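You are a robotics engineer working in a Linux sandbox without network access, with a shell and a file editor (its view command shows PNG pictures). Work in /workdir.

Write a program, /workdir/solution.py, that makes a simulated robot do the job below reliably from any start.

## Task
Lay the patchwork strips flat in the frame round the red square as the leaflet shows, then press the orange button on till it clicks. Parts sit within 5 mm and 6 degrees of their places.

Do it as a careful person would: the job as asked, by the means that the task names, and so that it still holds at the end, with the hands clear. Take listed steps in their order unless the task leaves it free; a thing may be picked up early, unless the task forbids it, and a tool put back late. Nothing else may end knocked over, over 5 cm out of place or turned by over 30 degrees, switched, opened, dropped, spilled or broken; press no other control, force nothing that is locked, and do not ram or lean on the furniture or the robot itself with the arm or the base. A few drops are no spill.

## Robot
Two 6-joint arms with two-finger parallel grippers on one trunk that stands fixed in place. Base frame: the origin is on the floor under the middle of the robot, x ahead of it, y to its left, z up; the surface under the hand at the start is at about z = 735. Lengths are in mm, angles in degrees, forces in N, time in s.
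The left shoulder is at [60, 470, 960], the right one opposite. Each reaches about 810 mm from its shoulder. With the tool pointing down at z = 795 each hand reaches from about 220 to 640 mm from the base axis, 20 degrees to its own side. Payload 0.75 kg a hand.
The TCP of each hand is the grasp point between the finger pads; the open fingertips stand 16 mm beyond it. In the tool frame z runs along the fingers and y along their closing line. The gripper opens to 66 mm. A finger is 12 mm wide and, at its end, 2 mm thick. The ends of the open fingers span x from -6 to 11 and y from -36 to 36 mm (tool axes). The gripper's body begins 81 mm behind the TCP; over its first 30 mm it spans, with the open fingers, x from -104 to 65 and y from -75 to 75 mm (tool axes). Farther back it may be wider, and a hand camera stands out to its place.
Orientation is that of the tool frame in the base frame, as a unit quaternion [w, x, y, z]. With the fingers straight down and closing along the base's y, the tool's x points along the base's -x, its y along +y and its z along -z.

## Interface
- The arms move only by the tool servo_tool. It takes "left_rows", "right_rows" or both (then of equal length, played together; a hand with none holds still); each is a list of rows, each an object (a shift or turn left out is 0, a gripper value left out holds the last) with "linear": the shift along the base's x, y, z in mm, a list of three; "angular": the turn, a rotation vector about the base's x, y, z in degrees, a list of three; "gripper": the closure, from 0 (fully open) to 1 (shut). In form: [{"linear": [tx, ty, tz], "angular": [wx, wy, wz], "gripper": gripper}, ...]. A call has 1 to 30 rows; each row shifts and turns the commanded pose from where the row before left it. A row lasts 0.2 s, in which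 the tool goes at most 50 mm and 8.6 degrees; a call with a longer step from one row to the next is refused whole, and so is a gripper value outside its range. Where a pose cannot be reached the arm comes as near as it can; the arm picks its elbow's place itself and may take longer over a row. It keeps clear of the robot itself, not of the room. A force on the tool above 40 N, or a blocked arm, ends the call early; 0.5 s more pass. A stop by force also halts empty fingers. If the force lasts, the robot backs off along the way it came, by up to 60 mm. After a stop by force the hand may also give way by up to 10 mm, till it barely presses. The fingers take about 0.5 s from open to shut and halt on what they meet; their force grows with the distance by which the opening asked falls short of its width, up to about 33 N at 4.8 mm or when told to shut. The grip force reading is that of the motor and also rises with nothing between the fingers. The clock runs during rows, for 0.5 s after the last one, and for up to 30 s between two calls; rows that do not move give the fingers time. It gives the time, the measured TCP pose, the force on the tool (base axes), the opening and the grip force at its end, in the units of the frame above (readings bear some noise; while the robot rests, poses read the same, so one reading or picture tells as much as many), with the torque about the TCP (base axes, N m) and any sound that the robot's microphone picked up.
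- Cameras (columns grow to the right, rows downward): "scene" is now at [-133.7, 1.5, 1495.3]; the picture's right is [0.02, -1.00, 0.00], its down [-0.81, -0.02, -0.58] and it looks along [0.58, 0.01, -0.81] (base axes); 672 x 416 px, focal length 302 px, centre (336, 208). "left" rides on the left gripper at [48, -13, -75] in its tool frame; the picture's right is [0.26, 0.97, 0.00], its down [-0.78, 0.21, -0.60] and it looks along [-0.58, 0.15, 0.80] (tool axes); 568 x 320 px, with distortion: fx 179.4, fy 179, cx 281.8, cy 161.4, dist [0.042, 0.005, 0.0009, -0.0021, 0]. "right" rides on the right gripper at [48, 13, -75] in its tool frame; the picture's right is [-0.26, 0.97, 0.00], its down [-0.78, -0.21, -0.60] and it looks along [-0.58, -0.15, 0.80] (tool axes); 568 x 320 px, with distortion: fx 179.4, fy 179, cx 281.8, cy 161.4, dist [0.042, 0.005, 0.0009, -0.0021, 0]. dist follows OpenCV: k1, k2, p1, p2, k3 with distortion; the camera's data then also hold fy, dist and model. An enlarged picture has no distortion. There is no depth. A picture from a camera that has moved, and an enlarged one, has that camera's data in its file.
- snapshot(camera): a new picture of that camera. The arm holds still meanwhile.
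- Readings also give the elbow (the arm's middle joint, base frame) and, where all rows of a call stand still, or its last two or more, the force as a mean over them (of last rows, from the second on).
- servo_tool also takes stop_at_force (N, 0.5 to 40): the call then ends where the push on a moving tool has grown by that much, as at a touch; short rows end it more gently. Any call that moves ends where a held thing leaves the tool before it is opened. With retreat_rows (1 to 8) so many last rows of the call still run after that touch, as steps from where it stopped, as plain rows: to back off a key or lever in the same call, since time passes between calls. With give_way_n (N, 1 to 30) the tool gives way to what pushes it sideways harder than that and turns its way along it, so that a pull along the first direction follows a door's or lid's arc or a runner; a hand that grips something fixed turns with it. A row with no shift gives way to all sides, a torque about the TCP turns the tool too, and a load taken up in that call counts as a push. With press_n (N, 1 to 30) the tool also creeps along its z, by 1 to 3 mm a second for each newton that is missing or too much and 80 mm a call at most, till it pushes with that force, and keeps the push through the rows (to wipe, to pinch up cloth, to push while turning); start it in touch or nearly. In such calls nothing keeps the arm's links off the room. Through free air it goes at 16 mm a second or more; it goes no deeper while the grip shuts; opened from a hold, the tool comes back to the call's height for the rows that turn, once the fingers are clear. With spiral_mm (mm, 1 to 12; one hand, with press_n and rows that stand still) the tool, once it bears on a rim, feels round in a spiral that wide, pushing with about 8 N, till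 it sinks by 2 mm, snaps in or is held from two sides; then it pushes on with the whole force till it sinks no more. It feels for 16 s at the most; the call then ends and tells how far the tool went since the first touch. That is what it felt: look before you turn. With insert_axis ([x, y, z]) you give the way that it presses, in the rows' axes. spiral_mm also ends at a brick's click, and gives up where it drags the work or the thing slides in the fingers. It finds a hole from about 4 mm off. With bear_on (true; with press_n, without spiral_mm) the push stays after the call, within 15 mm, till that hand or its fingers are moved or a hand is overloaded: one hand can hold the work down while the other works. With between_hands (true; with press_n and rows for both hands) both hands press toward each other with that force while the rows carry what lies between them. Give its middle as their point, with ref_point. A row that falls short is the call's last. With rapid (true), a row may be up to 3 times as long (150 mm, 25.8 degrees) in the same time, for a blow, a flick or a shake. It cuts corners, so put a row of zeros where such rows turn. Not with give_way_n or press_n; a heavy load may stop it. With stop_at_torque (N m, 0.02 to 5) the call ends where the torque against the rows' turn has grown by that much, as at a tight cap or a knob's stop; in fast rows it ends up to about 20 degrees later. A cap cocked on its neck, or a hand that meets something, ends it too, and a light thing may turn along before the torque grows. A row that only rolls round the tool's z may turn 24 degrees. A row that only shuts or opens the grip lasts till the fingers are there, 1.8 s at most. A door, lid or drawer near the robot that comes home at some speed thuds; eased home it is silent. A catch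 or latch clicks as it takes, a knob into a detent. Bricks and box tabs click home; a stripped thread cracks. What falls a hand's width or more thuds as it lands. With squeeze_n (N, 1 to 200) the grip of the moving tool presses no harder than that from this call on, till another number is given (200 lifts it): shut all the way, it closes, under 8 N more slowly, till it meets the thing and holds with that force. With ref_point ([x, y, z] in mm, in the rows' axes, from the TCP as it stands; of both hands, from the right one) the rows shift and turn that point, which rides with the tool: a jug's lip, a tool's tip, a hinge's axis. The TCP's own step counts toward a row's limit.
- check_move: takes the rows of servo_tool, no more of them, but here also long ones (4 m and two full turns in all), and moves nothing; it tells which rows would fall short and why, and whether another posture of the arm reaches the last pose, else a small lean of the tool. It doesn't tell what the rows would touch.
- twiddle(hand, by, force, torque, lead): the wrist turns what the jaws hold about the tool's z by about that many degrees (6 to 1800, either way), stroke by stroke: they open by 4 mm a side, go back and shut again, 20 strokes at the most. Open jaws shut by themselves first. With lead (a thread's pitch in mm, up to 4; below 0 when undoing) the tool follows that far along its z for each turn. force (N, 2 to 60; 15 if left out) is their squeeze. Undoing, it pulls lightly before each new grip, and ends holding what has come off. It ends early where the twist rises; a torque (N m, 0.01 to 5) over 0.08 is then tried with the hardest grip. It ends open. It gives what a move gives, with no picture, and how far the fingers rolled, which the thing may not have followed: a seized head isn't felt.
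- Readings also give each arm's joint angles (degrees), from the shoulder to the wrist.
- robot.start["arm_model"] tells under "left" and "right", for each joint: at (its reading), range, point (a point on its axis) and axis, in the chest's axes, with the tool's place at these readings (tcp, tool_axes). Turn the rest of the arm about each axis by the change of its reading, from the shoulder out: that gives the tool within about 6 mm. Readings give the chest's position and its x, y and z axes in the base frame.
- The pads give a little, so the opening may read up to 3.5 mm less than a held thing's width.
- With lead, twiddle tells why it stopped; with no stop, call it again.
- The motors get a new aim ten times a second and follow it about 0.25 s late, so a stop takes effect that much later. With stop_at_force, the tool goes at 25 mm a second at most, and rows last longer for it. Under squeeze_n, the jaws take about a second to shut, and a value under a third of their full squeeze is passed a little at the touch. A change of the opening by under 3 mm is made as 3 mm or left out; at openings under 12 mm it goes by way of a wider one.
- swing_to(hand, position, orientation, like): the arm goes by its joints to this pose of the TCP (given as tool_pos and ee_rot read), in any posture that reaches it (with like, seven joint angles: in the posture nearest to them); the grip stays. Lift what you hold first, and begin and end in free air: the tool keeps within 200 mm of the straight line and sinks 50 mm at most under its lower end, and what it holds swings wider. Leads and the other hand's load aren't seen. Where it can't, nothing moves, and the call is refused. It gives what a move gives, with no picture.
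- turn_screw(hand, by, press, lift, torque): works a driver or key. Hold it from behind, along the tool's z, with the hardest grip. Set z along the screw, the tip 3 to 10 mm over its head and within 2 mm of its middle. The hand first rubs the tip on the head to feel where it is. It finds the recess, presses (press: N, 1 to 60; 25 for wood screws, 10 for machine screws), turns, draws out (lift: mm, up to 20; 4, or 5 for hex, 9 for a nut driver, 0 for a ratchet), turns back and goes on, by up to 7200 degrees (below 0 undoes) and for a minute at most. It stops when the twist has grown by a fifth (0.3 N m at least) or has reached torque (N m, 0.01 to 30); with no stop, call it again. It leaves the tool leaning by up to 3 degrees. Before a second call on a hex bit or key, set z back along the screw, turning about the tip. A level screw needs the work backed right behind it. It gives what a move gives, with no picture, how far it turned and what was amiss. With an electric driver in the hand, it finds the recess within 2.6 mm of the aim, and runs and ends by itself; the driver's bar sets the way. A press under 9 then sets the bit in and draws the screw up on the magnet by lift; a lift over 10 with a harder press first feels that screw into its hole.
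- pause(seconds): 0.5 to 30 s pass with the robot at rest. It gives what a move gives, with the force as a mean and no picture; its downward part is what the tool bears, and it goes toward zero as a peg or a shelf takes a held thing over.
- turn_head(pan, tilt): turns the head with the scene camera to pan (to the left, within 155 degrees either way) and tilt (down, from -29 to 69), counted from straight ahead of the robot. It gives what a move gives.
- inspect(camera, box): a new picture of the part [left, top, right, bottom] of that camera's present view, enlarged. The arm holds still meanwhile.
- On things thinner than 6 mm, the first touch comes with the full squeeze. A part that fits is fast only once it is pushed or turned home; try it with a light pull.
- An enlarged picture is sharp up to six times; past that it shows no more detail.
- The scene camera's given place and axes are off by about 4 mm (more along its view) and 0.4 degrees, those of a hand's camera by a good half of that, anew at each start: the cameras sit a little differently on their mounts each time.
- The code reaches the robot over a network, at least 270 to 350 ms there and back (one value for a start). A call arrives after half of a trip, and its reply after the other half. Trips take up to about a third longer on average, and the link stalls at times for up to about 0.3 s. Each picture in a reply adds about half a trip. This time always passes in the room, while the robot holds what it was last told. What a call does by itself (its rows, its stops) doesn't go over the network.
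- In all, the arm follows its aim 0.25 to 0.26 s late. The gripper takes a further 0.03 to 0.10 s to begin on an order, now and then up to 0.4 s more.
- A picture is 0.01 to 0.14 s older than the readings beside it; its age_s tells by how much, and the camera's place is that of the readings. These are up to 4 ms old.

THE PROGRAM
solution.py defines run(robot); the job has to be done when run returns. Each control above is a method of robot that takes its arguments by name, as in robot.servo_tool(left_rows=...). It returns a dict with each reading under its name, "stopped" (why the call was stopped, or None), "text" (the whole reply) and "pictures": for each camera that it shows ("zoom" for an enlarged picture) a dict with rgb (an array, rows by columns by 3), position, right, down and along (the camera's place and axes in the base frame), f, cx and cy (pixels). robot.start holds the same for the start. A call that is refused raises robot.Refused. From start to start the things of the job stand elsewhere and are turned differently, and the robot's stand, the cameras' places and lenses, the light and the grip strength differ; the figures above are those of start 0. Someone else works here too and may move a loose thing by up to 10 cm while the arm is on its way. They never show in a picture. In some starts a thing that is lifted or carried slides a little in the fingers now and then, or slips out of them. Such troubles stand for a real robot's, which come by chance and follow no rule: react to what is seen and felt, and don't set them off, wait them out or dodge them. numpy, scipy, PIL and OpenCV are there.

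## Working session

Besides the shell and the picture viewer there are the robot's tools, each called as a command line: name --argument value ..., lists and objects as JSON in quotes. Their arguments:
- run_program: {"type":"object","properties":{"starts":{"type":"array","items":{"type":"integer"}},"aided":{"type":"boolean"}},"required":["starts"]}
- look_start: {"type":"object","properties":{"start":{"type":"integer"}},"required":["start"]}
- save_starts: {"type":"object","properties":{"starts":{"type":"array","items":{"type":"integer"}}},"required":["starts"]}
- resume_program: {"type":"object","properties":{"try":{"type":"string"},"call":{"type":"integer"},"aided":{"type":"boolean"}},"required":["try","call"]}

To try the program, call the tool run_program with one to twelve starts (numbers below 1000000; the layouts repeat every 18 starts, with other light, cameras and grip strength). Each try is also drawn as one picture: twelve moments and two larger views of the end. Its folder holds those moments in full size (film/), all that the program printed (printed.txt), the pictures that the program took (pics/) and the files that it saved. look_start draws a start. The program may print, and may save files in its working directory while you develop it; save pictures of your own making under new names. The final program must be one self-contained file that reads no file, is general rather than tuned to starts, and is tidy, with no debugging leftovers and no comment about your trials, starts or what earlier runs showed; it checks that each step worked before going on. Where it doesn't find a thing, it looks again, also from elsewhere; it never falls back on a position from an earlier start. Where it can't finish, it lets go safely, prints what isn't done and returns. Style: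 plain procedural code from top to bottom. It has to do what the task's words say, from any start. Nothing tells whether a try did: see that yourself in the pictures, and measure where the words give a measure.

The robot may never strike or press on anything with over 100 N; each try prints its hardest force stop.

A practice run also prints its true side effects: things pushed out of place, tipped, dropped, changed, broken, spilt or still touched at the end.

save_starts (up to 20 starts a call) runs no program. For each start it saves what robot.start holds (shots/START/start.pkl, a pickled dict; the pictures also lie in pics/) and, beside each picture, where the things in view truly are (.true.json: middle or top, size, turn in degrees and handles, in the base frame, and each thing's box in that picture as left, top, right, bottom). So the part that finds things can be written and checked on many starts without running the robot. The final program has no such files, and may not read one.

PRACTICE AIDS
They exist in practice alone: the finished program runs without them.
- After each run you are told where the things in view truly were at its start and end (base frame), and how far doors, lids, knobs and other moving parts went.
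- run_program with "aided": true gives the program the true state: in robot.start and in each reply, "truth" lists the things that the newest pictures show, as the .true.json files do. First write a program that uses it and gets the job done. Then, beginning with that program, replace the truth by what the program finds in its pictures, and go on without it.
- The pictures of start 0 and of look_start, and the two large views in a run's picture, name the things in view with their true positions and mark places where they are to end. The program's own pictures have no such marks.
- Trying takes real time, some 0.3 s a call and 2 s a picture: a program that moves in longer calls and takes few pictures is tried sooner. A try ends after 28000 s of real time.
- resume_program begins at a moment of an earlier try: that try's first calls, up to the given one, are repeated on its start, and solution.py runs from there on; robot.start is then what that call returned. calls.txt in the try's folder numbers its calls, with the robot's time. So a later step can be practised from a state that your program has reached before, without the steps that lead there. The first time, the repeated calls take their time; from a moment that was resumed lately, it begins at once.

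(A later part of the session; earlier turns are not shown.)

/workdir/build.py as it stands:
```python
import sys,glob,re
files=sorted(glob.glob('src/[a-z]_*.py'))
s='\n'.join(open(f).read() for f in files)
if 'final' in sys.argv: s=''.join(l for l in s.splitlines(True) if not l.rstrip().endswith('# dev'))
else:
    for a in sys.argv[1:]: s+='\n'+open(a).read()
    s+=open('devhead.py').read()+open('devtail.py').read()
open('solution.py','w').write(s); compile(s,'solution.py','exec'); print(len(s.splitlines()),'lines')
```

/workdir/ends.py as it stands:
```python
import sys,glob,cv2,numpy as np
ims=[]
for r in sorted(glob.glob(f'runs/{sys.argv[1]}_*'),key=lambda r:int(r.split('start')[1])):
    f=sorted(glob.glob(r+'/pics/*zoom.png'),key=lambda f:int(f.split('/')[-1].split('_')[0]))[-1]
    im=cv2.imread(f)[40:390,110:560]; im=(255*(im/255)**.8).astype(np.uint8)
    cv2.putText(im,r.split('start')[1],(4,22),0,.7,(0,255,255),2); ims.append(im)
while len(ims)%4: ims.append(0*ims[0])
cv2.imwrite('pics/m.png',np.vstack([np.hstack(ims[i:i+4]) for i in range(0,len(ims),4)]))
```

View /workdir/pics/m.png

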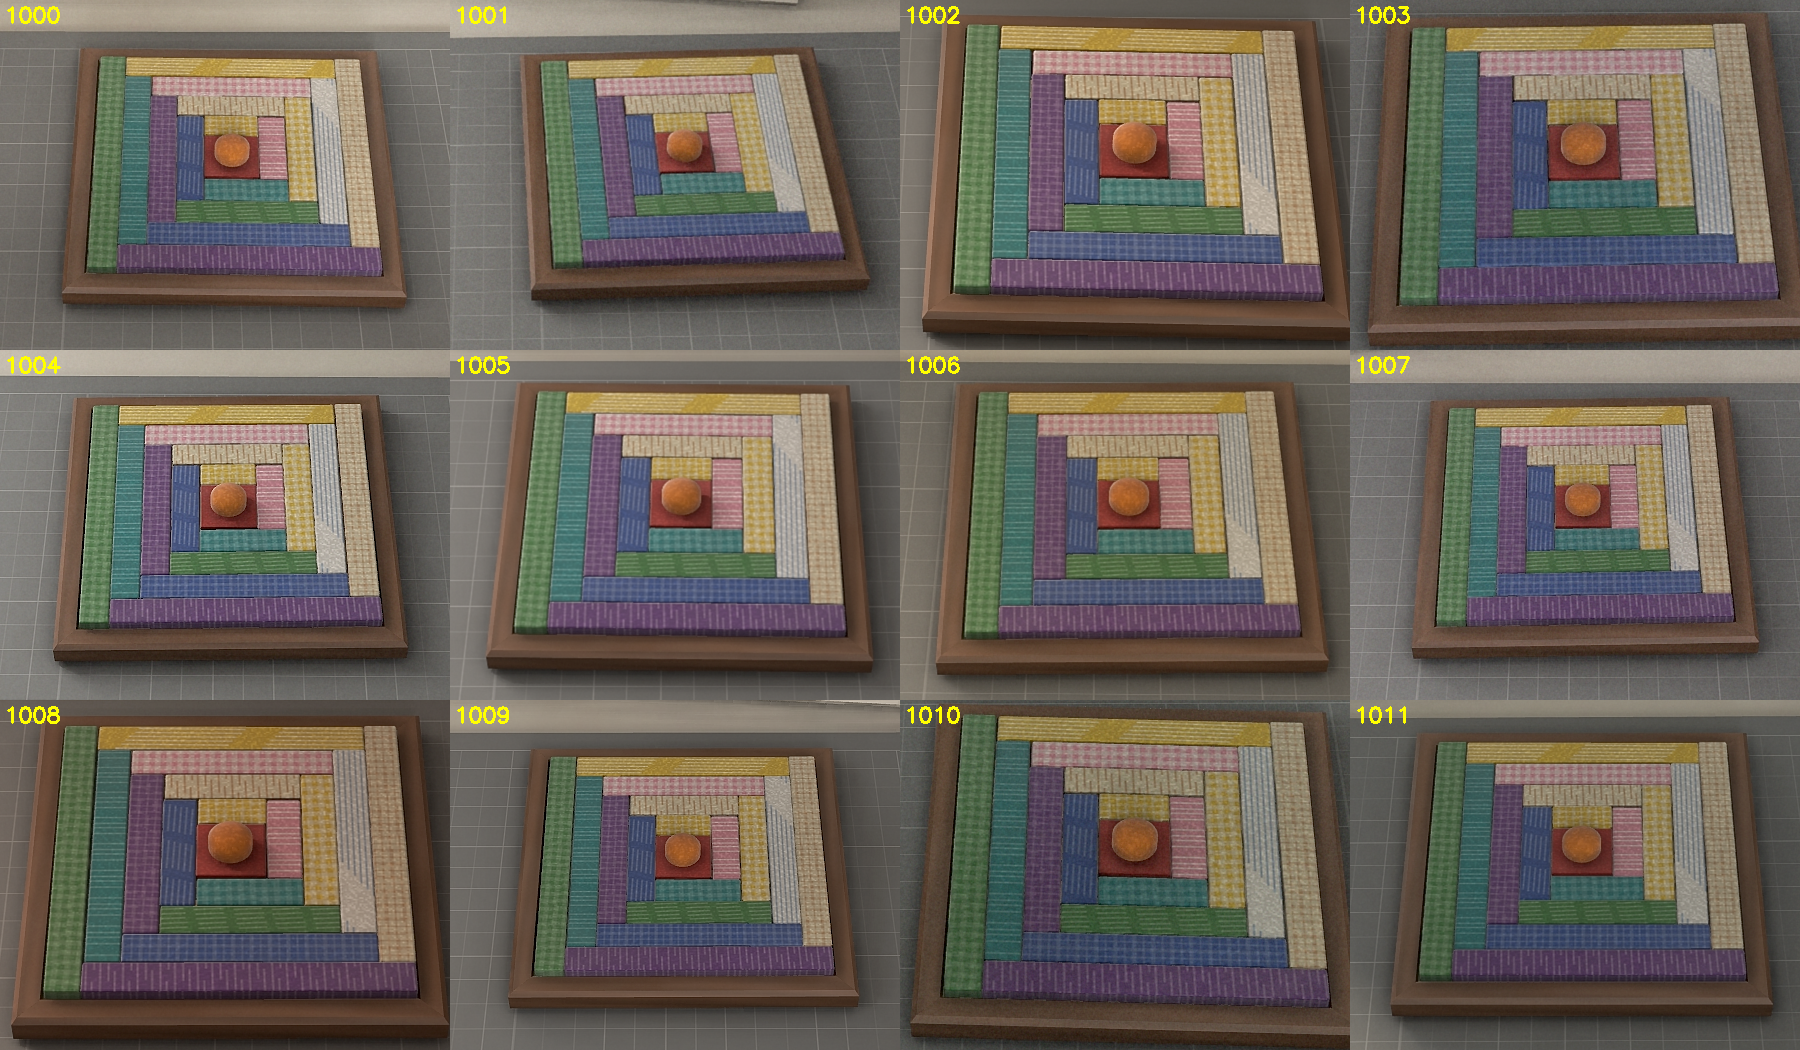

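View /workdir/runs/043_start1002/film.png

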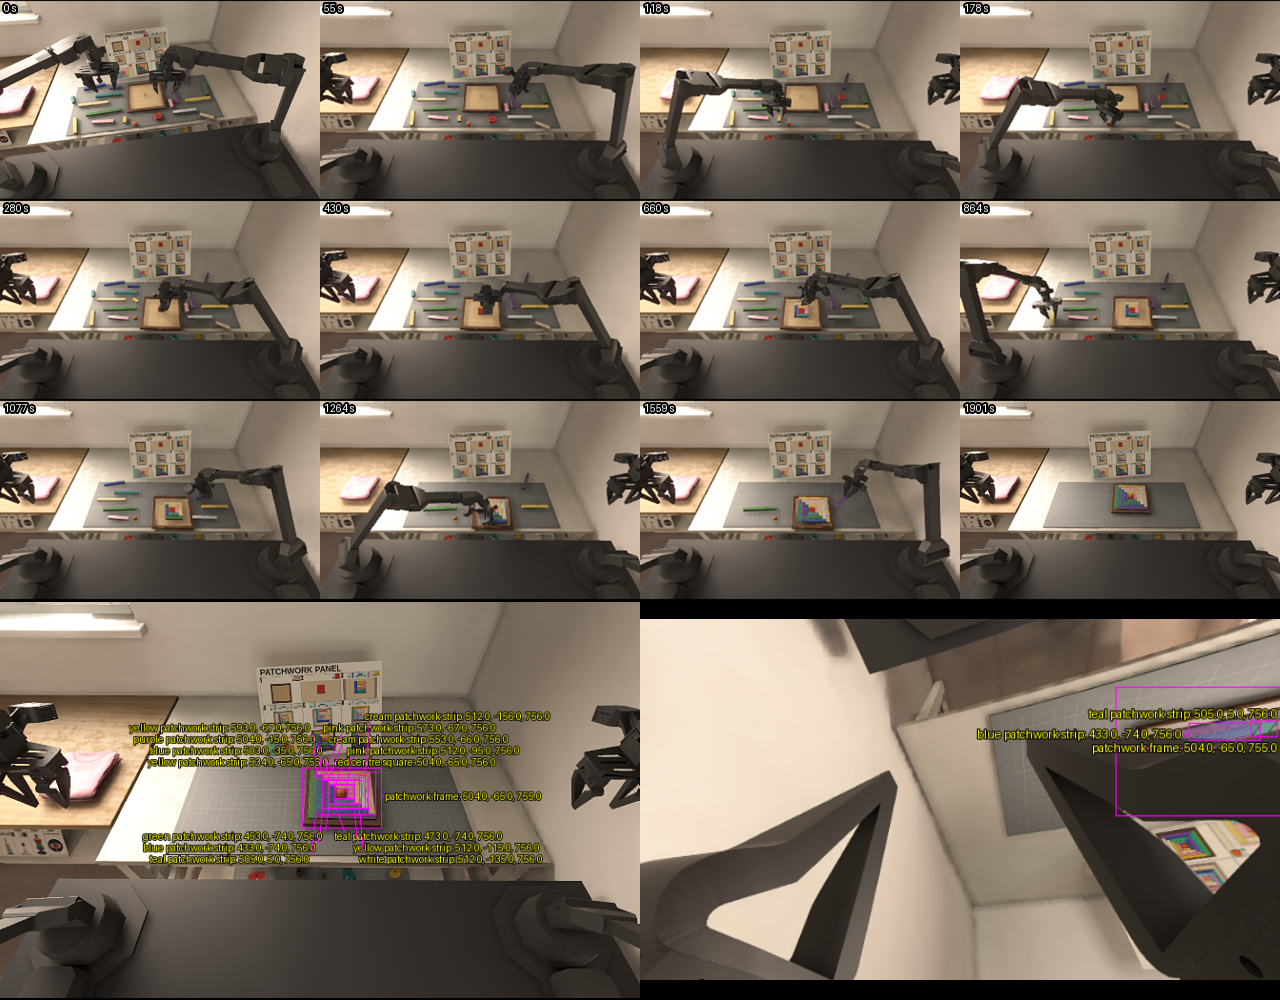

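run_program --starts '[1012,1013,1014,1015,1016,1017,360004,540005,720006,180007,900008,450009]' --aided false

```text
start 1012: the program ran to its end; ended at 1702 s after 867 calls; force stops 0; side effects: none; picture: runs/044_start1012/film.png
truly, at the start (base frame, mm): patchwork frame middle [510.0, -10.0, 755.0], turned -90.0 degrees; red centre square middle [309.0, -59.0, 749.0], turned -18.0 degrees; yellow patchwork strip middle [342.0, 115.0, 749.0], turned -7.0 degrees; pink patchwork strip middle [382.0, -196.0, 749.0], turned -67.0 degrees; teal patchwork strip middle [441.0, 434.0, 748.0], turned 102.0 degrees; blue patchwork strip middle [608.0, 180.0, 749.0], turned -88.0 degrees; cream patchwork strip middle [353.0, -431.0, 749.0], turned -115.0 degrees; yellow patchwork strip middle [346.0, 401.0, 749.0], turned -144.0 degrees; green patchwork strip middle [518.0, -364.0, 749.0], turned -93.0 degrees; purple patchwork strip middle [513.0, -220.0, 749.0], turned -88.0 degrees; pink patchwork strip middle [352.0, 200.0, 749.0], turned -90.0 degrees; white patchwork strip middle [311.0, -195.0, 749.0], turned 107.0 degrees; blue patchwork strip middle [612.0, 324.0, 749.0], turned -90.0 degrees; teal patchwork strip middle [550.0, 244.0, 749.0], turned 77.0 degrees; yellow patchwork strip middle [434.0, -334.0, 749.0], turned -89.0 degrees; cream patchwork strip middle [538.0, 446.0, 748.0], turned 86.0 degrees
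truly, at the end (base frame, mm): patchwork frame middle [507.0, 2.0, 755.0], turned -89.0 degrees; red centre square middle [507.0, 2.0, 756.0], turned -180.0 degrees; yellow patchwork strip middle [536.0, 2.0, 756.0], turned -90.0 degrees; pink patchwork strip middle [515.0, -28.0, 756.0], turned 0.0 degrees; teal patchwork strip middle [476.0, -8.0, 756.0], turned 91.0 degrees; blue patchwork strip middle [505.0, 31.0, 756.0], turned 0.0 degrees; cream patchwork strip middle [556.0, 1.0, 756.0], turned 90.0 degrees; yellow patchwork strip middle [516.0, -48.0, 756.0], turned 0.0 degrees; green patchwork strip middle [456.0, -9.0, 756.0], turned 91.0 degrees; purple patchwork strip middle [505.0, 51.0, 756.0], turned -180.0 degrees; pink patchwork strip middle [575.0, 1.0, 756.0], turned 90.0 degrees; white patchwork strip middle [516.0, -68.0, 756.0], turned -180.0 degrees; blue patchwork strip middle [436.0, -9.0, 756.0], turned -89.0 degrees; teal patchwork strip middle [506.0, 71.0, 756.0], turned -180.0 degrees; yellow patchwork strip middle [596.0, 2.0, 756.0], turned 90.0 degrees; cream patchwork strip middle [517.0, -88.0, 756.0], turned -180.0 degrees
Done: the strips lie in the frame and the button has clicked on.

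start 1013: the program ran to its end; ended at 1587 s after 792 calls; force stops 0; side effects: none; picture: runs/044_start1013/film.png
truly, at the start (base frame, mm): patchwork frame middle [461.0, -53.0, 755.0], turned -89.0 degrees; red centre square middle [295.0, -115.0, 749.0], turned -77.0 degrees; yellow patchwork strip middle [286.0, -12.0, 749.0], turned -130.0 degrees; pink patchwork strip middle [358.0, -212.0, 749.0], turned 156.0 degrees; teal patchwork strip middle [506.0, 347.0, 749.0], turned 177.0 degrees; blue patchwork strip middle [557.0, 139.0, 749.0], turned -87.0 degrees; cream patchwork strip middle [327.0, -375.0, 749.0], turned 125.0 degrees; yellow patchwork strip middle [304.0, 355.0, 749.0], turned -155.0 degrees; green patchwork strip middle [351.0, -512.0, 746.0], turned 171.0 degrees; purple patchwork strip middle [466.0, -263.0, 749.0], turned -87.0 degrees; pink patchwork strip middle [300.0, 156.0, 749.0], turned -89.0 degrees; white patchwork strip middle [280.0, -221.0, 749.0], turned -70.0 degrees; blue patchwork strip middle [559.0, 283.0, 749.0], turned -89.0 degrees; teal patchwork strip middle [494.0, 178.0, 749.0], turned -89.0 degrees; yellow patchwork strip middle [420.0, -372.0, 749.0], turned 85.0 degrees; cream patchwork strip middle [417.0, 369.0, 749.0], turned 98.0 degrees
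truly, at the end (base frame, mm): patchwork frame middle [455.0, -52.0, 755.0], turned -90.0 degrees; red centre square middle [455.0, -52.0, 756.0], turned 89.0 degrees; yellow patchwork strip middle [484.0, -53.0, 756.0], turned 89.0 degrees; pink patchwork strip middle [463.0, -82.0, 756.0], turned 180.0 degrees; teal patchwork strip middle [424.0, -62.0, 756.0], turned -90.0 degrees; blue patchwork strip middle [454.0, -22.0, 756.0], turned 0.0 degrees; cream patchwork strip middle [504.0, -53.0, 756.0], turned 89.0 degrees; yellow patchwork strip middle [464.0, -103.0, 756.0], turned -1.0 degrees; green patchwork strip middle [404.0, -62.0, 756.0], turned -90.0 degrees; purple patchwork strip middle [454.0, -2.0, 756.0], turned 0.0 degrees; pink patchwork strip middle [524.0, -54.0, 756.0], turned -91.0 degrees; white patchwork strip middle [464.0, -123.0, 756.0], turned -1.0 degrees; blue patchwork strip middle [384.0, -62.0, 756.0], turned -90.0 degrees; teal patchwork strip middle [455.0, 18.0, 756.0], turned 0.0 degrees; yellow patchwork strip middle [544.0, -54.0, 756.0], turned -90.0 degrees; cream patchwork strip middle [464.0, -143.0, 756.0], turned 180.0 degrees
Looking again: the red square lies otherwise than it seemed
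Done: the strips lie in the frame and the button has clicked on.

start 1014: the program ran to its end; ended at 2543 s after 1261 calls; force stops 0; side effects: none; picture: runs/044_start1014/film.png
truly, at the start (base frame, mm): patchwork frame middle [517.0, -45.0, 755.0], turned -90.0 degrees; red centre square middle [348.0, -139.0, 749.0], turned -104.0 degrees; yellow patchwork strip middle [322.0, 206.0, 749.0], turned -103.0 degrees; pink patchwork strip middle [429.0, -210.0, 749.0], turned -50.0 degrees; teal patchwork strip middle [547.0, 366.0, 749.0], turned -158.0 degrees; blue patchwork strip middle [625.0, 156.0, 749.0], turned 168.0 degrees; cream patchwork strip middle [318.0, -431.0, 749.0], turned -24.0 degrees; yellow patchwork strip middle [398.0, 349.0, 749.0], turned 13.0 degrees; green patchwork strip middle [508.0, -463.0, 749.0], turned 143.0 degrees; purple patchwork strip middle [481.0, -262.0, 749.0], turned -93.0 degrees; pink patchwork strip middle [478.0, 303.0, 749.0], turned 92.0 degrees; white patchwork strip middle [364.0, -265.0, 749.0], turned -90.0 degrees; blue patchwork strip middle [647.0, 287.0, 749.0], turned -157.0 degrees; teal patchwork strip middle [554.0, 184.0, 749.0], turned -90.0 degrees; yellow patchwork strip middle [440.0, -369.0, 749.0], turned -89.0 degrees; cream patchwork strip middle [372.0, 488.0, 743.0], turned -139.0 degrees
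truly, at the end (base frame, mm): patchwork frame middle [508.0, -33.0, 755.0], turned -90.0 degrees; red centre square middle [508.0, -33.0, 756.0], turned -90.0 degrees; yellow patchwork strip middle [537.0, -33.0, 756.0], turned -90.0 degrees; pink patchwork strip middle [516.0, -63.0, 756.0], turned 0.0 degrees; teal patchwork strip middle [477.0, -43.0, 756.0], turned 90.0 degrees; blue patchwork strip middle [506.0, -3.0, 756.0], turned -180.0 degrees; cream patchwork strip middle [557.0, -33.0, 756.0], turned -90.0 degrees; yellow patchwork strip middle [517.0, -83.0, 756.0], turned -180.0 degrees; green patchwork strip middle [457.0, -43.0, 756.0], turned -90.0 degrees; purple patchwork strip middle [507.0, 17.0, 756.0], turned 0.0 degrees; pink patchwork strip middle [577.0, -34.0, 756.0], turned 90.0 degrees; white patchwork strip middle [517.0, -104.0, 756.0], turned 0.0 degrees; blue patchwork strip middle [437.0, -44.0, 756.0], turned 90.0 degrees; teal patchwork strip middle [507.0, 36.0, 756.0], turned 0.0 degrees; yellow patchwork strip middle [597.0, -34.0, 756.0], turned -90.0 degrees; cream patchwork strip middle [518.0, -124.0, 756.0], turned 0.0 degrees
Looking again: the hand has come down on something
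Looking again: the hand has come down on something
Looking again: the yellow 100 mm strip lies otherwise than it seemed
Done: the strips lie in the frame and the button has clicked on.

start 1015: the program ran to its end; ended at 1759 s after 850 calls; force stops 0; side effects: none; picture: runs/044_start1015/film.png
truly, at the start (base frame, mm): patchwork frame middle [510.0, -10.0, 755.0], turned -90.0 degrees; red centre square middle [346.0, -97.0, 749.0], turned 176.0 degrees; yellow patchwork strip middle [351.0, -13.0, 749.0], turned -25.0 degrees; pink patchwork strip middle [472.0, -383.0, 749.0], turned 49.0 degrees; teal patchwork strip middle [469.0, 392.0, 749.0], turned 84.0 degrees; blue patchwork strip middle [612.0, 203.0, 749.0], turned -3.0 degrees; cream patchwork strip middle [508.0, -466.0, 747.0], turned 59.0 degrees; yellow patchwork strip middle [326.0, 400.0, 749.0], turned -48.0 degrees; green patchwork strip middle [586.0, -386.0, 749.0], turned -174.0 degrees; purple patchwork strip middle [520.0, -275.0, 749.0], turned 75.0 degrees; pink patchwork strip middle [344.0, 145.0, 749.0], turned 94.0 degrees; white patchwork strip middle [326.0, -206.0, 749.0], turned 96.0 degrees; blue patchwork strip middle [678.0, 353.0, 745.0], turned -95.0 degrees; teal patchwork strip middle [546.0, 220.0, 749.0], turned -90.0 degrees; yellow patchwork strip middle [378.0, -219.0, 749.0], turned -93.0 degrees; cream patchwork strip middle [492.0, 254.0, 749.0], turned 101.0 degrees
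truly, at the end (base frame, mm): patchwork frame middle [507.0, -3.0, 755.0], turned -90.0 degrees; red centre square middle [506.0, -3.0, 756.0], turned 0.0 degrees; yellow patchwork strip middle [536.0, -3.0, 756.0], turned 90.0 degrees; pink patchwork strip middle [515.0, -33.0, 756.0], turned 180.0 degrees; teal patchwork strip middle [475.0, -13.0, 756.0], turned 90.0 degrees; blue patchwork strip middle [505.0, 27.0, 756.0], turned 0.0 degrees; cream patchwork strip middle [556.0, -3.0, 756.0], turned 90.0 degrees; yellow patchwork strip middle [515.0, -53.0, 756.0], turned 180.0 degrees; green patchwork strip middle [456.0, -13.0, 756.0], turned -90.0 degrees; purple patchwork strip middle [506.0, 47.0, 756.0], turned 0.0 degrees; pink patchwork strip middle [575.0, -3.0, 756.0], turned -90.0 degrees; white patchwork strip middle [516.0, -73.0, 756.0], turned 180.0 degrees; blue patchwork strip middle [436.0, -13.0, 756.0], turned 90.0 degrees; teal patchwork strip middle [506.0, 67.0, 756.0], turned 0.0 degrees; yellow patchwork strip middle [596.0, -3.0, 756.0], turned 90.0 degrees; cream patchwork strip middle [516.0, -93.0, 756.0], turned 0.0 degrees
Looking again: the blue 140 mm strip lies otherwise than it seemed
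Done: the strips lie in the frame and the button has clicked on.

start 1016: the program ran to its end; ended at 1663 s after 806 calls; force stops 0; side effects: none; picture: runs/044_start1016/film.png
truly, at the start (base frame, mm): patchwork frame middle [512.0, -20.0, 755.0], turned -90.0 degrees; red centre square middle [349.0, -39.0, 749.0], turned -84.0 degrees; yellow patchwork strip middle [481.0, 150.0, 749.0], turned -93.0 degrees; pink patchwork strip middle [299.0, -207.0, 749.0], turned 105.0 degrees; teal patchwork strip middle [444.0, 416.0, 749.0], turned -110.0 degrees; blue patchwork strip middle [609.0, 171.0, 749.0], turned -87.0 degrees; cream patchwork strip middle [387.0, -446.0, 749.0], turned -77.0 degrees; yellow patchwork strip middle [350.0, 431.0, 748.0], turned 95.0 degrees; green patchwork strip middle [571.0, -447.0, 749.0], turned -69.0 degrees; purple patchwork strip middle [487.0, -203.0, 749.0], turned 43.0 degrees; pink patchwork strip middle [336.0, 149.0, 749.0], turned -106.0 degrees; white patchwork strip middle [361.0, -241.0, 749.0], turned -89.0 degrees; blue patchwork strip middle [610.0, 345.0, 749.0], turned 67.0 degrees; teal patchwork strip middle [547.0, 210.0, 749.0], turned -90.0 degrees; yellow patchwork strip middle [333.0, -447.0, 749.0], turned -84.0 degrees; cream patchwork strip middle [487.0, 294.0, 749.0], turned -89.0 degrees
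truly, at the end (base frame, mm): patchwork frame middle [509.0, -10.0, 755.0], turned -90.0 degrees; red centre square middle [509.0, -10.0, 756.0], turned 0.0 degrees; yellow patchwork strip middle [538.0, -10.0, 756.0], turned -90.0 degrees; pink patchwork strip middle [517.0, -40.0, 756.0], turned 180.0 degrees; teal patchwork strip middle [477.0, -19.0, 756.0], turned -90.0 degrees; blue patchwork strip middle [507.0, 20.0, 756.0], turned 0.0 degrees; cream patchwork strip middle [558.0, -10.0, 756.0], turned -90.0 degrees; yellow patchwork strip middle [517.0, -60.0, 756.0], turned -1.0 degrees; green patchwork strip middle [458.0, -20.0, 756.0], turned 90.0 degrees; purple patchwork strip middle [508.0, 40.0, 756.0], turned 0.0 degrees; pink patchwork strip middle [577.0, -11.0, 756.0], turned -90.0 degrees; white patchwork strip middle [518.0, -80.0, 756.0], turned -1.0 degrees; blue patchwork strip middle [438.0, -20.0, 756.0], turned -90.0 degrees; teal patchwork strip middle [508.0, 60.0, 756.0], turned 0.0 degrees; yellow patchwork strip middle [598.0, -11.0, 756.0], turned 90.0 degrees; cream patchwork strip middle [518.0, -100.0, 756.0], turned 0.0 degrees
Looking again: the pink 60 mm strip lies otherwise than it seemed
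Looking again: the teal 60 mm strip lies otherwise than it seemed
Done: the strips lie in the frame and the button has clicked on.

start 1017: the program ran to its end; ended at 2054 s after 1027 calls; force stops 0; side effects: none; picture: runs/044_start1017/film.png
truly, at the start (base frame, mm): patchwork frame middle [560.0, -10.0, 755.0], turned -90.0 degrees; red centre square middle [368.0, -11.0, 749.0], turned 5.0 degrees; yellow patchwork strip middle [353.0, 66.0, 749.0], turned -127.0 degrees; pink patchwork strip middle [527.0, -185.0, 749.0], turned 109.0 degrees; teal patchwork strip middle [655.0, 446.0, 743.0], turned 176.0 degrees; blue patchwork strip middle [658.0, 180.0, 749.0], turned -88.0 degrees; cream patchwork strip middle [423.0, -420.0, 749.0], turned 80.0 degrees; yellow patchwork strip middle [376.0, 337.0, 749.0], turned 91.0 degrees; green patchwork strip middle [592.0, -459.0, 748.0], turned 21.0 degrees; purple patchwork strip middle [624.0, -388.0, 749.0], turned -166.0 degrees; pink patchwork strip middle [353.0, 164.0, 749.0], turned 87.0 degrees; white patchwork strip middle [397.0, -278.0, 749.0], turned -60.0 degrees; blue patchwork strip middle [712.0, 349.0, 748.0], turned -179.0 degrees; teal patchwork strip middle [687.0, 263.0, 749.0], turned -170.0 degrees; yellow patchwork strip middle [484.0, -334.0, 749.0], turned -89.0 degrees; cream patchwork strip middle [537.0, 304.0, 749.0], turned -89.0 degrees
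truly, at the end (base frame, mm): patchwork frame middle [560.0, -6.0, 755.0], turned -89.0 degrees; red centre square middle [559.0, -6.0, 756.0], turned -90.0 degrees; yellow patchwork strip middle [589.0, -6.0, 756.0], turned 90.0 degrees; pink patchwork strip middle [568.0, -36.0, 756.0], turned 1.0 degrees; teal patchwork strip middle [528.0, -16.0, 756.0], turned 91.0 degrees; blue patchwork strip middle [558.0, 24.0, 756.0], turned 1.0 degrees; cream patchwork strip middle [608.0, -6.0, 756.0], turned -90.0 degrees; yellow patchwork strip middle [569.0, -56.0, 756.0], turned -180.0 degrees; green patchwork strip middle [508.0, -16.0, 756.0], turned -89.0 degrees; purple patchwork strip middle [558.0, 44.0, 756.0], turned 1.0 degrees; pink patchwork strip middle [628.0, -6.0, 756.0], turned 90.0 degrees; white patchwork strip middle [569.0, -76.0, 756.0], turned 0.0 degrees; blue patchwork strip middle [489.0, -17.0, 756.0], turned 91.0 degrees; teal patchwork strip middle [558.0, 64.0, 756.0], turned -179.0 degrees; yellow patchwork strip middle [648.0, -5.0, 756.0], turned 91.0 degrees; cream patchwork strip middle [570.0, -96.0, 756.0], turned -179.0 degrees
Looking again: the hand does not get where it should
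Looking again: the hand does not get where it should
Done: the strips lie in the frame and the button has clicked on.

start 360004: the program ran to its end; ended at 1722 s after 824 calls; force stops 0; side effects: none; picture: runs/044_start360004/film.png
truly, at the start (base frame, mm): patchwork frame middle [510.0, -10.0, 755.0], turned -90.0 degrees; red centre square middle [309.0, -59.0, 749.0], turned -18.0 degrees; yellow patchwork strip middle [342.0, 115.0, 749.0], turned -7.0 degrees; pink patchwork strip middle [382.0, -196.0, 749.0], turned -67.0 degrees; teal patchwork strip middle [441.0, 434.0, 748.0], turned 102.0 degrees; blue patchwork strip middle [608.0, 180.0, 749.0], turned -88.0 degrees; cream patchwork strip middle [353.0, -431.0, 749.0], turned -115.0 degrees; yellow patchwork strip middle [346.0, 401.0, 749.0], turned -144.0 degrees; green patchwork strip middle [518.0, -364.0, 749.0], turned -93.0 degrees; purple patchwork strip middle [513.0, -220.0, 749.0], turned -88.0 degrees; pink patchwork strip middle [352.0, 200.0, 749.0], turned -90.0 degrees; white patchwork strip middle [311.0, -195.0, 749.0], turned 107.0 degrees; blue patchwork strip middle [612.0, 324.0, 749.0], turned -90.0 degrees; teal patchwork strip middle [550.0, 244.0, 749.0], turned 77.0 degrees; yellow patchwork strip middle [434.0, -334.0, 749.0], turned -89.0 degrees; cream patchwork strip middle [538.0, 446.0, 748.0], turned 86.0 degrees
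truly, at the end (base frame, mm): patchwork frame middle [503.0, 2.0, 755.0], turned -90.0 degrees; red centre square middle [502.0, 2.0, 756.0], turned 180.0 degrees; yellow patchwork strip middle [532.0, 1.0, 756.0], turned -90.0 degrees; pink patchwork strip middle [511.0, -28.0, 756.0], turned 0.0 degrees; teal patchwork strip middle [471.0, -8.0, 756.0], turned 90.0 degrees; blue patchwork strip middle [501.0, 32.0, 756.0], turned 0.0 degrees; cream patchwork strip middle [551.0, 1.0, 756.0], turned 90.0 degrees; yellow patchwork strip middle [511.0, -48.0, 756.0], turned 0.0 degrees; green patchwork strip middle [451.0, -8.0, 756.0], turned 90.0 degrees; purple patchwork strip middle [501.0, 52.0, 756.0], turned 180.0 degrees; pink patchwork strip middle [571.0, 1.0, 756.0], turned 90.0 degrees; white patchwork strip middle [511.0, -69.0, 756.0], turned 180.0 degrees; blue patchwork strip middle [432.0, -8.0, 756.0], turned -90.0 degrees; teal patchwork strip middle [502.0, 72.0, 756.0], turned 180.0 degrees; yellow patchwork strip middle [591.0, 1.0, 756.0], turned 90.0 degrees; cream patchwork strip middle [512.0, -89.0, 756.0], turned 180.0 degrees
Done: the strips lie in the frame and the button has clicked on.

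start 540005: the program ran to its end; ended at 1967 s after 961 calls; force stops 0; side effects: none; picture: runs/044_start540005/film.png
truly, at the start (base frame, mm): patchwork frame middle [461.0, -53.0, 755.0], turned -89.0 degrees; red centre square middle [295.0, -115.0, 749.0], turned -77.0 degrees; yellow patchwork strip middle [286.0, -12.0, 749.0], turned -130.0 degrees; pink patchwork strip middle [358.0, -212.0, 749.0], turned 156.0 degrees; teal patchwork strip middle [506.0, 347.0, 749.0], turned 177.0 degrees; blue patchwork strip middle [557.0, 139.0, 749.0], turned -87.0 degrees; cream patchwork strip middle [327.0, -375.0, 749.0], turned 125.0 degrees; yellow patchwork strip middle [304.0, 355.0, 749.0], turned -155.0 degrees; green patchwork strip middle [351.0, -512.0, 746.0], turned 171.0 degrees; purple patchwork strip middle [466.0, -263.0, 749.0], turned -87.0 degrees; pink patchwork strip middle [300.0, 156.0, 749.0], turned -89.0 degrees; white patchwork strip middle [280.0, -221.0, 749.0], turned -70.0 degrees; blue patchwork strip middle [559.0, 283.0, 749.0], turned -89.0 degrees; teal patchwork strip middle [494.0, 178.0, 749.0], turned -89.0 degrees; yellow patchwork strip middle [420.0, -372.0, 749.0], turned 85.0 degrees; cream patchwork strip middle [417.0, 369.0, 749.0], turned 98.0 degrees
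truly, at the end (base frame, mm): patchwork frame middle [454.0, -46.0, 755.0], turned -91.0 degrees; red centre square middle [453.0, -46.0, 756.0], turned -1.0 degrees; yellow patchwork strip middle [483.0, -47.0, 756.0], turned 89.0 degrees; pink patchwork strip middle [461.0, -76.0, 756.0], turned 179.0 degrees; teal patchwork strip middle [422.0, -55.0, 756.0], turned -91.0 degrees; blue patchwork strip middle [453.0, -16.0, 756.0], turned -1.0 degrees; cream patchwork strip middle [503.0, -48.0, 756.0], turned 89.0 degrees; yellow patchwork strip middle [462.0, -96.0, 756.0], turned -1.0 degrees; green patchwork strip middle [402.0, -56.0, 756.0], turned -91.0 degrees; purple patchwork strip middle [453.0, 3.0, 756.0], turned -1.0 degrees; pink patchwork strip middle [522.0, -48.0, 756.0], turned -91.0 degrees; white patchwork strip middle [462.0, -117.0, 756.0], turned -1.0 degrees; blue patchwork strip middle [383.0, -56.0, 756.0], turned -91.0 degrees; teal patchwork strip middle [454.0, 23.0, 756.0], turned -1.0 degrees; yellow patchwork strip middle [542.0, -49.0, 756.0], turned -91.0 degrees; cream patchwork strip middle [462.0, -137.0, 756.0], turned 179.0 degrees
Done: the strips lie in the frame and the button has clicked on.

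start 720006: the program ran to its end; ended at 2082 s after 1037 calls; force stops 0; side effects: none; picture: runs/044_start720006/film.png
truly, at the start (base frame, mm): patchwork frame middle [517.0, -46.0, 755.0], turned -90.0 degrees; red centre square middle [348.0, -139.0, 749.0], turned -104.0 degrees; yellow patchwork strip middle [323.0, 206.0, 749.0], turned -103.0 degrees; pink patchwork strip middle [429.0, -210.0, 749.0], turned -50.0 degrees; teal patchwork strip middle [547.0, 365.0, 749.0], turned -158.0 degrees; blue patchwork strip middle [625.0, 156.0, 749.0], turned 168.0 degrees; cream patchwork strip middle [318.0, -431.0, 749.0], turned -24.0 degrees; yellow patchwork strip middle [398.0, 349.0, 749.0], turned 13.0 degrees; green patchwork strip middle [508.0, -464.0, 749.0], turned 143.0 degrees; purple patchwork strip middle [480.0, -262.0, 749.0], turned -93.0 degrees; pink patchwork strip middle [478.0, 303.0, 749.0], turned 92.0 degrees; white patchwork strip middle [364.0, -265.0, 749.0], turned -90.0 degrees; blue patchwork strip middle [647.0, 287.0, 749.0], turned -157.0 degrees; teal patchwork strip middle [554.0, 184.0, 749.0], turned -90.0 degrees; yellow patchwork strip middle [440.0, -369.0, 749.0], turned -90.0 degrees; cream patchwork strip middle [372.0, 488.0, 743.0], turned -139.0 degrees
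truly, at the end (base frame, mm): patchwork frame middle [516.0, -40.0, 755.0], turned -90.0 degrees; red centre square middle [515.0, -40.0, 756.0], turned -90.0 degrees; yellow patchwork strip middle [545.0, -41.0, 756.0], turned -90.0 degrees; pink patchwork strip middle [524.0, -71.0, 756.0], turned 0.0 degrees; teal patchwork strip middle [484.0, -50.0, 756.0], turned 90.0 degrees; blue patchwork strip middle [514.0, -11.0, 756.0], turned 180.0 degrees; cream patchwork strip middle [565.0, -41.0, 756.0], turned -90.0 degrees; yellow patchwork strip middle [524.0, -91.0, 756.0], turned 180.0 degrees; green patchwork strip middle [465.0, -51.0, 756.0], turned -90.0 degrees; purple patchwork strip middle [515.0, 9.0, 756.0], turned 0.0 degrees; pink patchwork strip middle [584.0, -41.0, 756.0], turned 90.0 degrees; white patchwork strip middle [525.0, -111.0, 756.0], turned 0.0 degrees; blue patchwork strip middle [445.0, -51.0, 756.0], turned 90.0 degrees; teal patchwork strip middle [515.0, 29.0, 756.0], turned 0.0 degrees; yellow patchwork strip middle [604.0, -41.0, 756.0], turned 90.0 degrees; cream patchwork strip middle [525.0, -130.0, 756.0], turned -180.0 degrees
Looking again: the hand has come down on something
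Looking again: the yellow 100 mm strip lies otherwise than it seemed
Done: the strips lie in the frame and the button has clicked on.

start 180007: the program ran to its end; ended at 1758 s after 843 calls; force stops 0; side effects: none; picture: runs/044_start180007/film.png
truly, at the start (base frame, mm): patchwork frame middle [510.0, -10.0, 755.0], turned -90.0 degrees; red centre square middle [346.0, -97.0, 749.0], turned 176.0 degrees; yellow patchwork strip middle [351.0, -13.0, 749.0], turned -25.0 degrees; pink patchwork strip middle [472.0, -383.0, 749.0], turned 49.0 degrees; teal patchwork strip middle [469.0, 392.0, 749.0], turned 84.0 degrees; blue patchwork strip middle [612.0, 203.0, 749.0], turned -3.0 degrees; cream patchwork strip middle [508.0, -466.0, 747.0], turned 59.0 degrees; yellow patchwork strip middle [326.0, 400.0, 749.0], turned -48.0 degrees; green patchwork strip middle [586.0, -386.0, 749.0], turned -174.0 degrees; purple patchwork strip middle [520.0, -275.0, 749.0], turned 75.0 degrees; pink patchwork strip middle [344.0, 145.0, 749.0], turned 94.0 degrees; white patchwork strip middle [326.0, -206.0, 749.0], turned 96.0 degrees; blue patchwork strip middle [678.0, 353.0, 745.0], turned -95.0 degrees; teal patchwork strip middle [546.0, 220.0, 749.0], turned -90.0 degrees; yellow patchwork strip middle [378.0, -219.0, 749.0], turned -93.0 degrees; cream patchwork strip middle [492.0, 254.0, 749.0], turned 101.0 degrees
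truly, at the end (base frame, mm): patchwork frame middle [504.0, -8.0, 755.0], turned -90.0 degrees; red centre square middle [504.0, -8.0, 756.0], turned 89.0 degrees; yellow patchwork strip middle [534.0, -8.0, 756.0], turned 89.0 degrees; pink patchwork strip middle [512.0, -38.0, 756.0], turned 179.0 degrees; teal patchwork strip middle [473.0, -17.0, 756.0], turned -90.0 degrees; blue patchwork strip middle [503.0, 22.0, 756.0], turned 0.0 degrees; cream patchwork strip middle [553.0, -9.0, 756.0], turned 89.0 degrees; yellow patchwork strip middle [512.0, -58.0, 756.0], turned 179.0 degrees; green patchwork strip middle [453.0, -17.0, 756.0], turned -90.0 degrees; purple patchwork strip middle [504.0, 42.0, 756.0], turned 0.0 degrees; pink patchwork strip middle [573.0, -9.0, 756.0], turned -91.0 degrees; white patchwork strip middle [513.0, -78.0, 756.0], turned 179.0 degrees; blue patchwork strip middle [433.0, -18.0, 756.0], turned 90.0 degrees; teal patchwork strip middle [504.0, 62.0, 756.0], turned 0.0 degrees; yellow patchwork strip middle [593.0, -9.0, 756.0], turned 89.0 degrees; cream patchwork strip middle [513.0, -98.0, 756.0], turned 0.0 degrees
Looking again: the blue 140 mm strip lies otherwise than it seemed
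Done: the strips lie in the frame and the button has clicked on.

start 900008: the program ran to its end; ended at 1808 s after 911 calls; force stops 0; side effects: none; picture: runs/044_start900008/film.png
truly, at the start (base frame, mm): patchwork frame middle [512.0, -20.0, 755.0], turned -90.0 degrees; red centre square middle [349.0, -39.0, 749.0], turned -84.0 degrees; yellow patchwork strip middle [481.0, 150.0, 749.0], turned -93.0 degrees; pink patchwork strip middle [299.0, -207.0, 749.0], turned 105.0 degrees; teal patchwork strip middle [444.0, 416.0, 749.0], turned -110.0 degrees; blue patchwork strip middle [609.0, 171.0, 749.0], turned -87.0 degrees; cream patchwork strip middle [387.0, -446.0, 749.0], turned -77.0 degrees; yellow patchwork strip middle [350.0, 431.0, 748.0], turned 95.0 degrees; green patchwork strip middle [571.0, -447.0, 749.0], turned -69.0 degrees; purple patchwork strip middle [487.0, -203.0, 749.0], turned 43.0 degrees; pink patchwork strip middle [336.0, 149.0, 749.0], turned -106.0 degrees; white patchwork strip middle [361.0, -241.0, 749.0], turned -89.0 degrees; blue patchwork strip middle [610.0, 345.0, 749.0], turned 67.0 degrees; teal patchwork strip middle [547.0, 210.0, 749.0], turned -90.0 degrees; yellow patchwork strip middle [333.0, -447.0, 749.0], turned -84.0 degrees; cream patchwork strip middle [487.0, 294.0, 749.0], turned -89.0 degrees
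truly, at the end (base frame, mm): patchwork frame middle [507.0, -14.0, 755.0], turned -90.0 degrees; red centre square middle [506.0, -15.0, 756.0], turned 179.0 degrees; yellow patchwork strip middle [536.0, -16.0, 756.0], turned -91.0 degrees; pink patchwork strip middle [515.0, -45.0, 756.0], turned 180.0 degrees; teal patchwork strip middle [475.0, -25.0, 756.0], turned -90.0 degrees; blue patchwork strip middle [505.0, 15.0, 756.0], turned 0.0 degrees; cream patchwork strip middle [556.0, -16.0, 756.0], turned 89.0 degrees; yellow patchwork strip middle [515.0, -65.0, 756.0], turned -1.0 degrees; green patchwork strip middle [455.0, -24.0, 756.0], turned 90.0 degrees; purple patchwork strip middle [506.0, 35.0, 756.0], turned 0.0 degrees; pink patchwork strip middle [575.0, -16.0, 756.0], turned -91.0 degrees; white patchwork strip middle [515.0, -85.0, 756.0], turned -1.0 degrees; blue patchwork strip middle [436.0, -24.0, 756.0], turned -90.0 degrees; teal patchwork strip middle [507.0, 55.0, 756.0], turned 0.0 degrees; yellow patchwork strip middle [595.0, -16.0, 756.0], turned 89.0 degrees; cream patchwork strip middle [515.0, -104.0, 756.0], turned -1.0 degrees
Looking again: the pink 60 mm strip lies otherwise than it seemed
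Looking again: the teal 60 mm strip lies otherwise than it seemed
Done: the strips lie in the frame and the button has clicked on.

start 450009: the program ran to its end; ended at 2100 s after 1026 calls; force stops 0; side effects: none; picture: runs/044_start450009/film.png
truly, at the start (base frame, mm): patchwork frame middle [560.0, -10.0, 755.0], turned -90.0 degrees; red centre square middle [368.0, -11.0, 749.0], turned 5.0 degrees; yellow patchwork strip middle [353.0, 66.0, 749.0], turned -127.0 degrees; pink patchwork strip middle [527.0, -185.0, 749.0], turned 109.0 degrees; teal patchwork strip middle [655.0, 446.0, 743.0], turned 176.0 degrees; blue patchwork strip middle [658.0, 180.0, 749.0], turned -88.0 degrees; cream patchwork strip middle [423.0, -420.0, 749.0], turned 80.0 degrees; yellow patchwork strip middle [376.0, 337.0, 749.0], turned 91.0 degrees; green patchwork strip middle [592.0, -459.0, 748.0], turned 21.0 degrees; purple patchwork strip middle [624.0, -388.0, 749.0], turned -166.0 degrees; pink patchwork strip middle [353.0, 164.0, 749.0], turned 87.0 degrees; white patchwork strip middle [397.0, -278.0, 749.0], turned -60.0 degrees; blue patchwork strip middle [712.0, 349.0, 748.0], turned -179.0 degrees; teal patchwork strip middle [687.0, 263.0, 749.0], turned -170.0 degrees; yellow patchwork strip middle [484.0, -334.0, 749.0], turned -89.0 degrees; cream patchwork strip middle [537.0, 304.0, 749.0], turned -89.0 degrees
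truly, at the end (base frame, mm): patchwork frame middle [553.0, -3.0, 755.0], turned -89.0 degrees; red centre square middle [553.0, -3.0, 756.0], turned -90.0 degrees; yellow patchwork strip middle [583.0, -3.0, 756.0], turned -90.0 degrees; pink patchwork strip middle [562.0, -33.0, 756.0], turned 0.0 degrees; teal patchwork strip middle [522.0, -13.0, 756.0], turned 90.0 degrees; blue patchwork strip middle [552.0, 27.0, 756.0], turned 0.0 degrees; cream patchwork strip middle [602.0, -3.0, 756.0], turned -90.0 degrees; yellow patchwork strip middle [562.0, -53.0, 756.0], turned 180.0 degrees; green patchwork strip middle [502.0, -13.0, 756.0], turned -89.0 degrees; purple patchwork strip middle [552.0, 47.0, 756.0], turned -179.0 degrees; pink patchwork strip middle [622.0, -3.0, 756.0], turned 90.0 degrees; white patchwork strip middle [563.0, -73.0, 756.0], turned 0.0 degrees; blue patchwork strip middle [483.0, -14.0, 756.0], turned 91.0 degrees; teal patchwork strip middle [552.0, 67.0, 756.0], turned -179.0 degrees; yellow patchwork strip middle [642.0, -3.0, 756.0], turned 90.0 degrees; cream patchwork strip middle [563.0, -93.0, 756.0], turned -180.0 degrees
Looking again: the hand does not get where it should
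Done: the strips lie in the frame and the button has clicked on.
```

```bash
cd /workdir && python3 ends.py 044; cmp solution.py final_v1.py && cmp solution.py runs/044_start1014/solution.py && echo same
```

```text
same
```

View /workdir/pics/m.png

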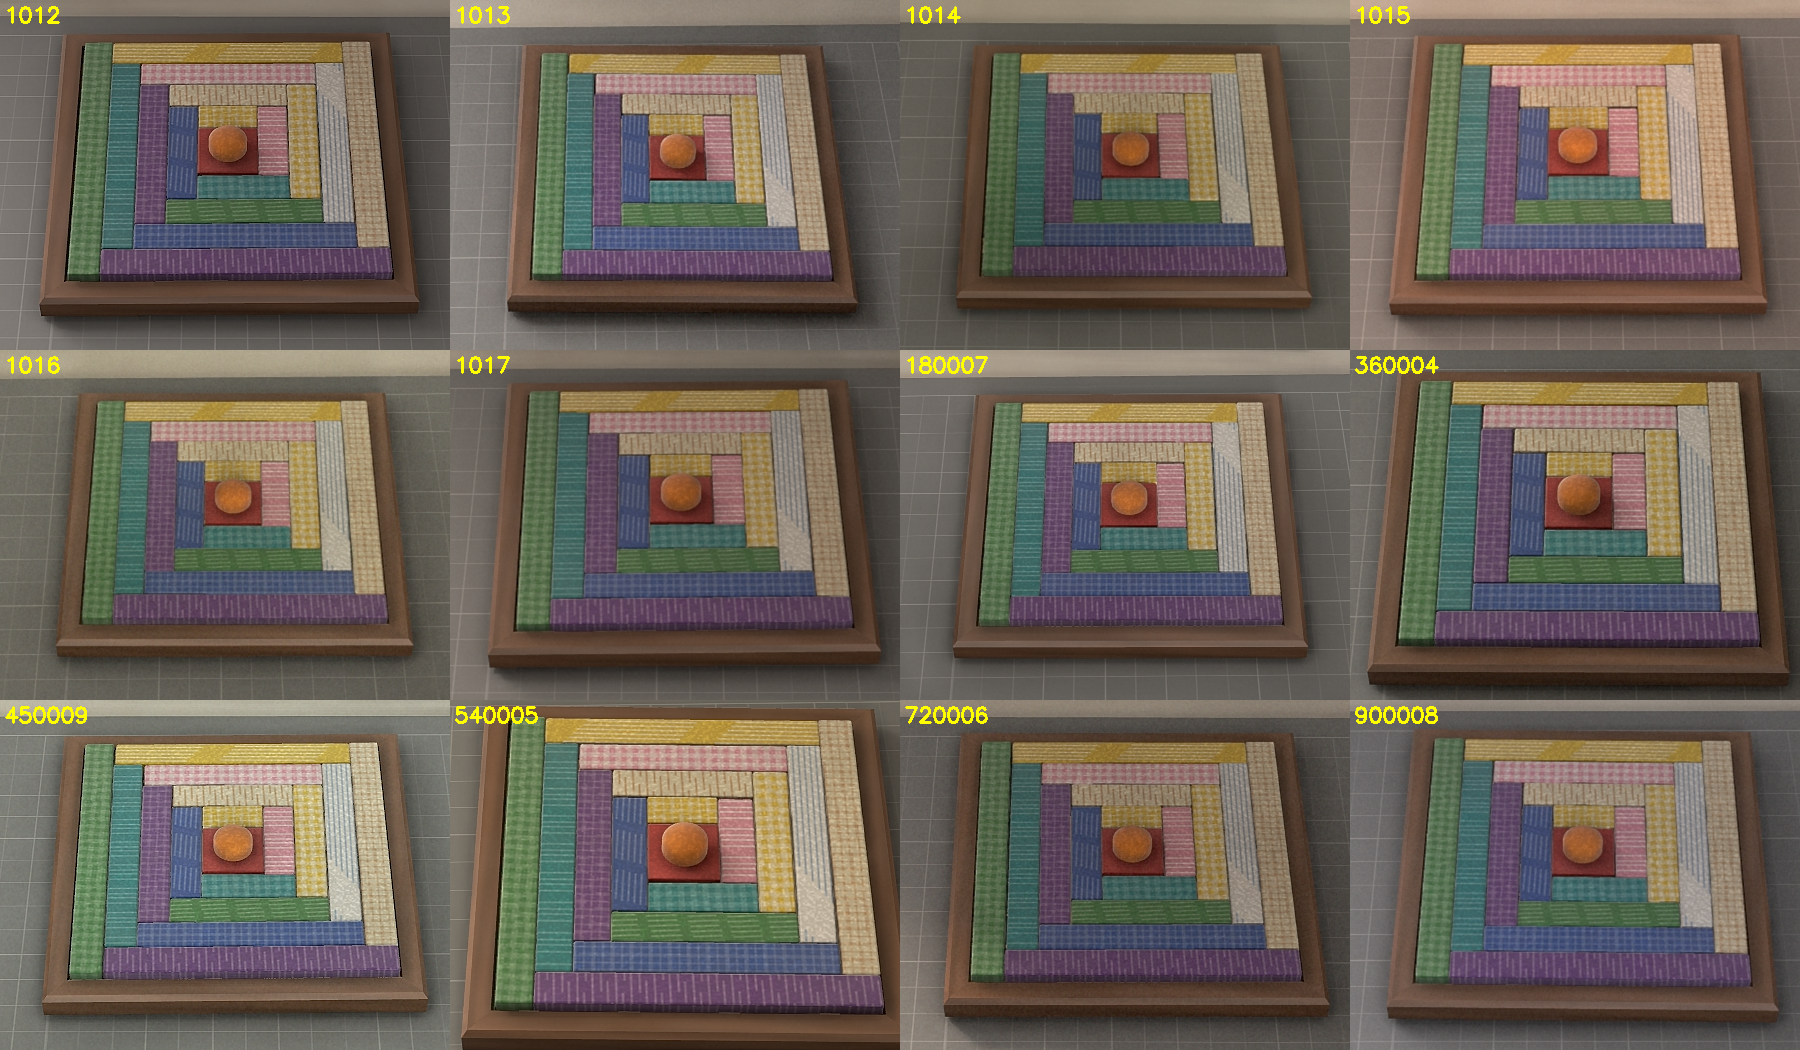

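```bash
cd /workdir && python3 build.py
```

```text
2159 lines
```

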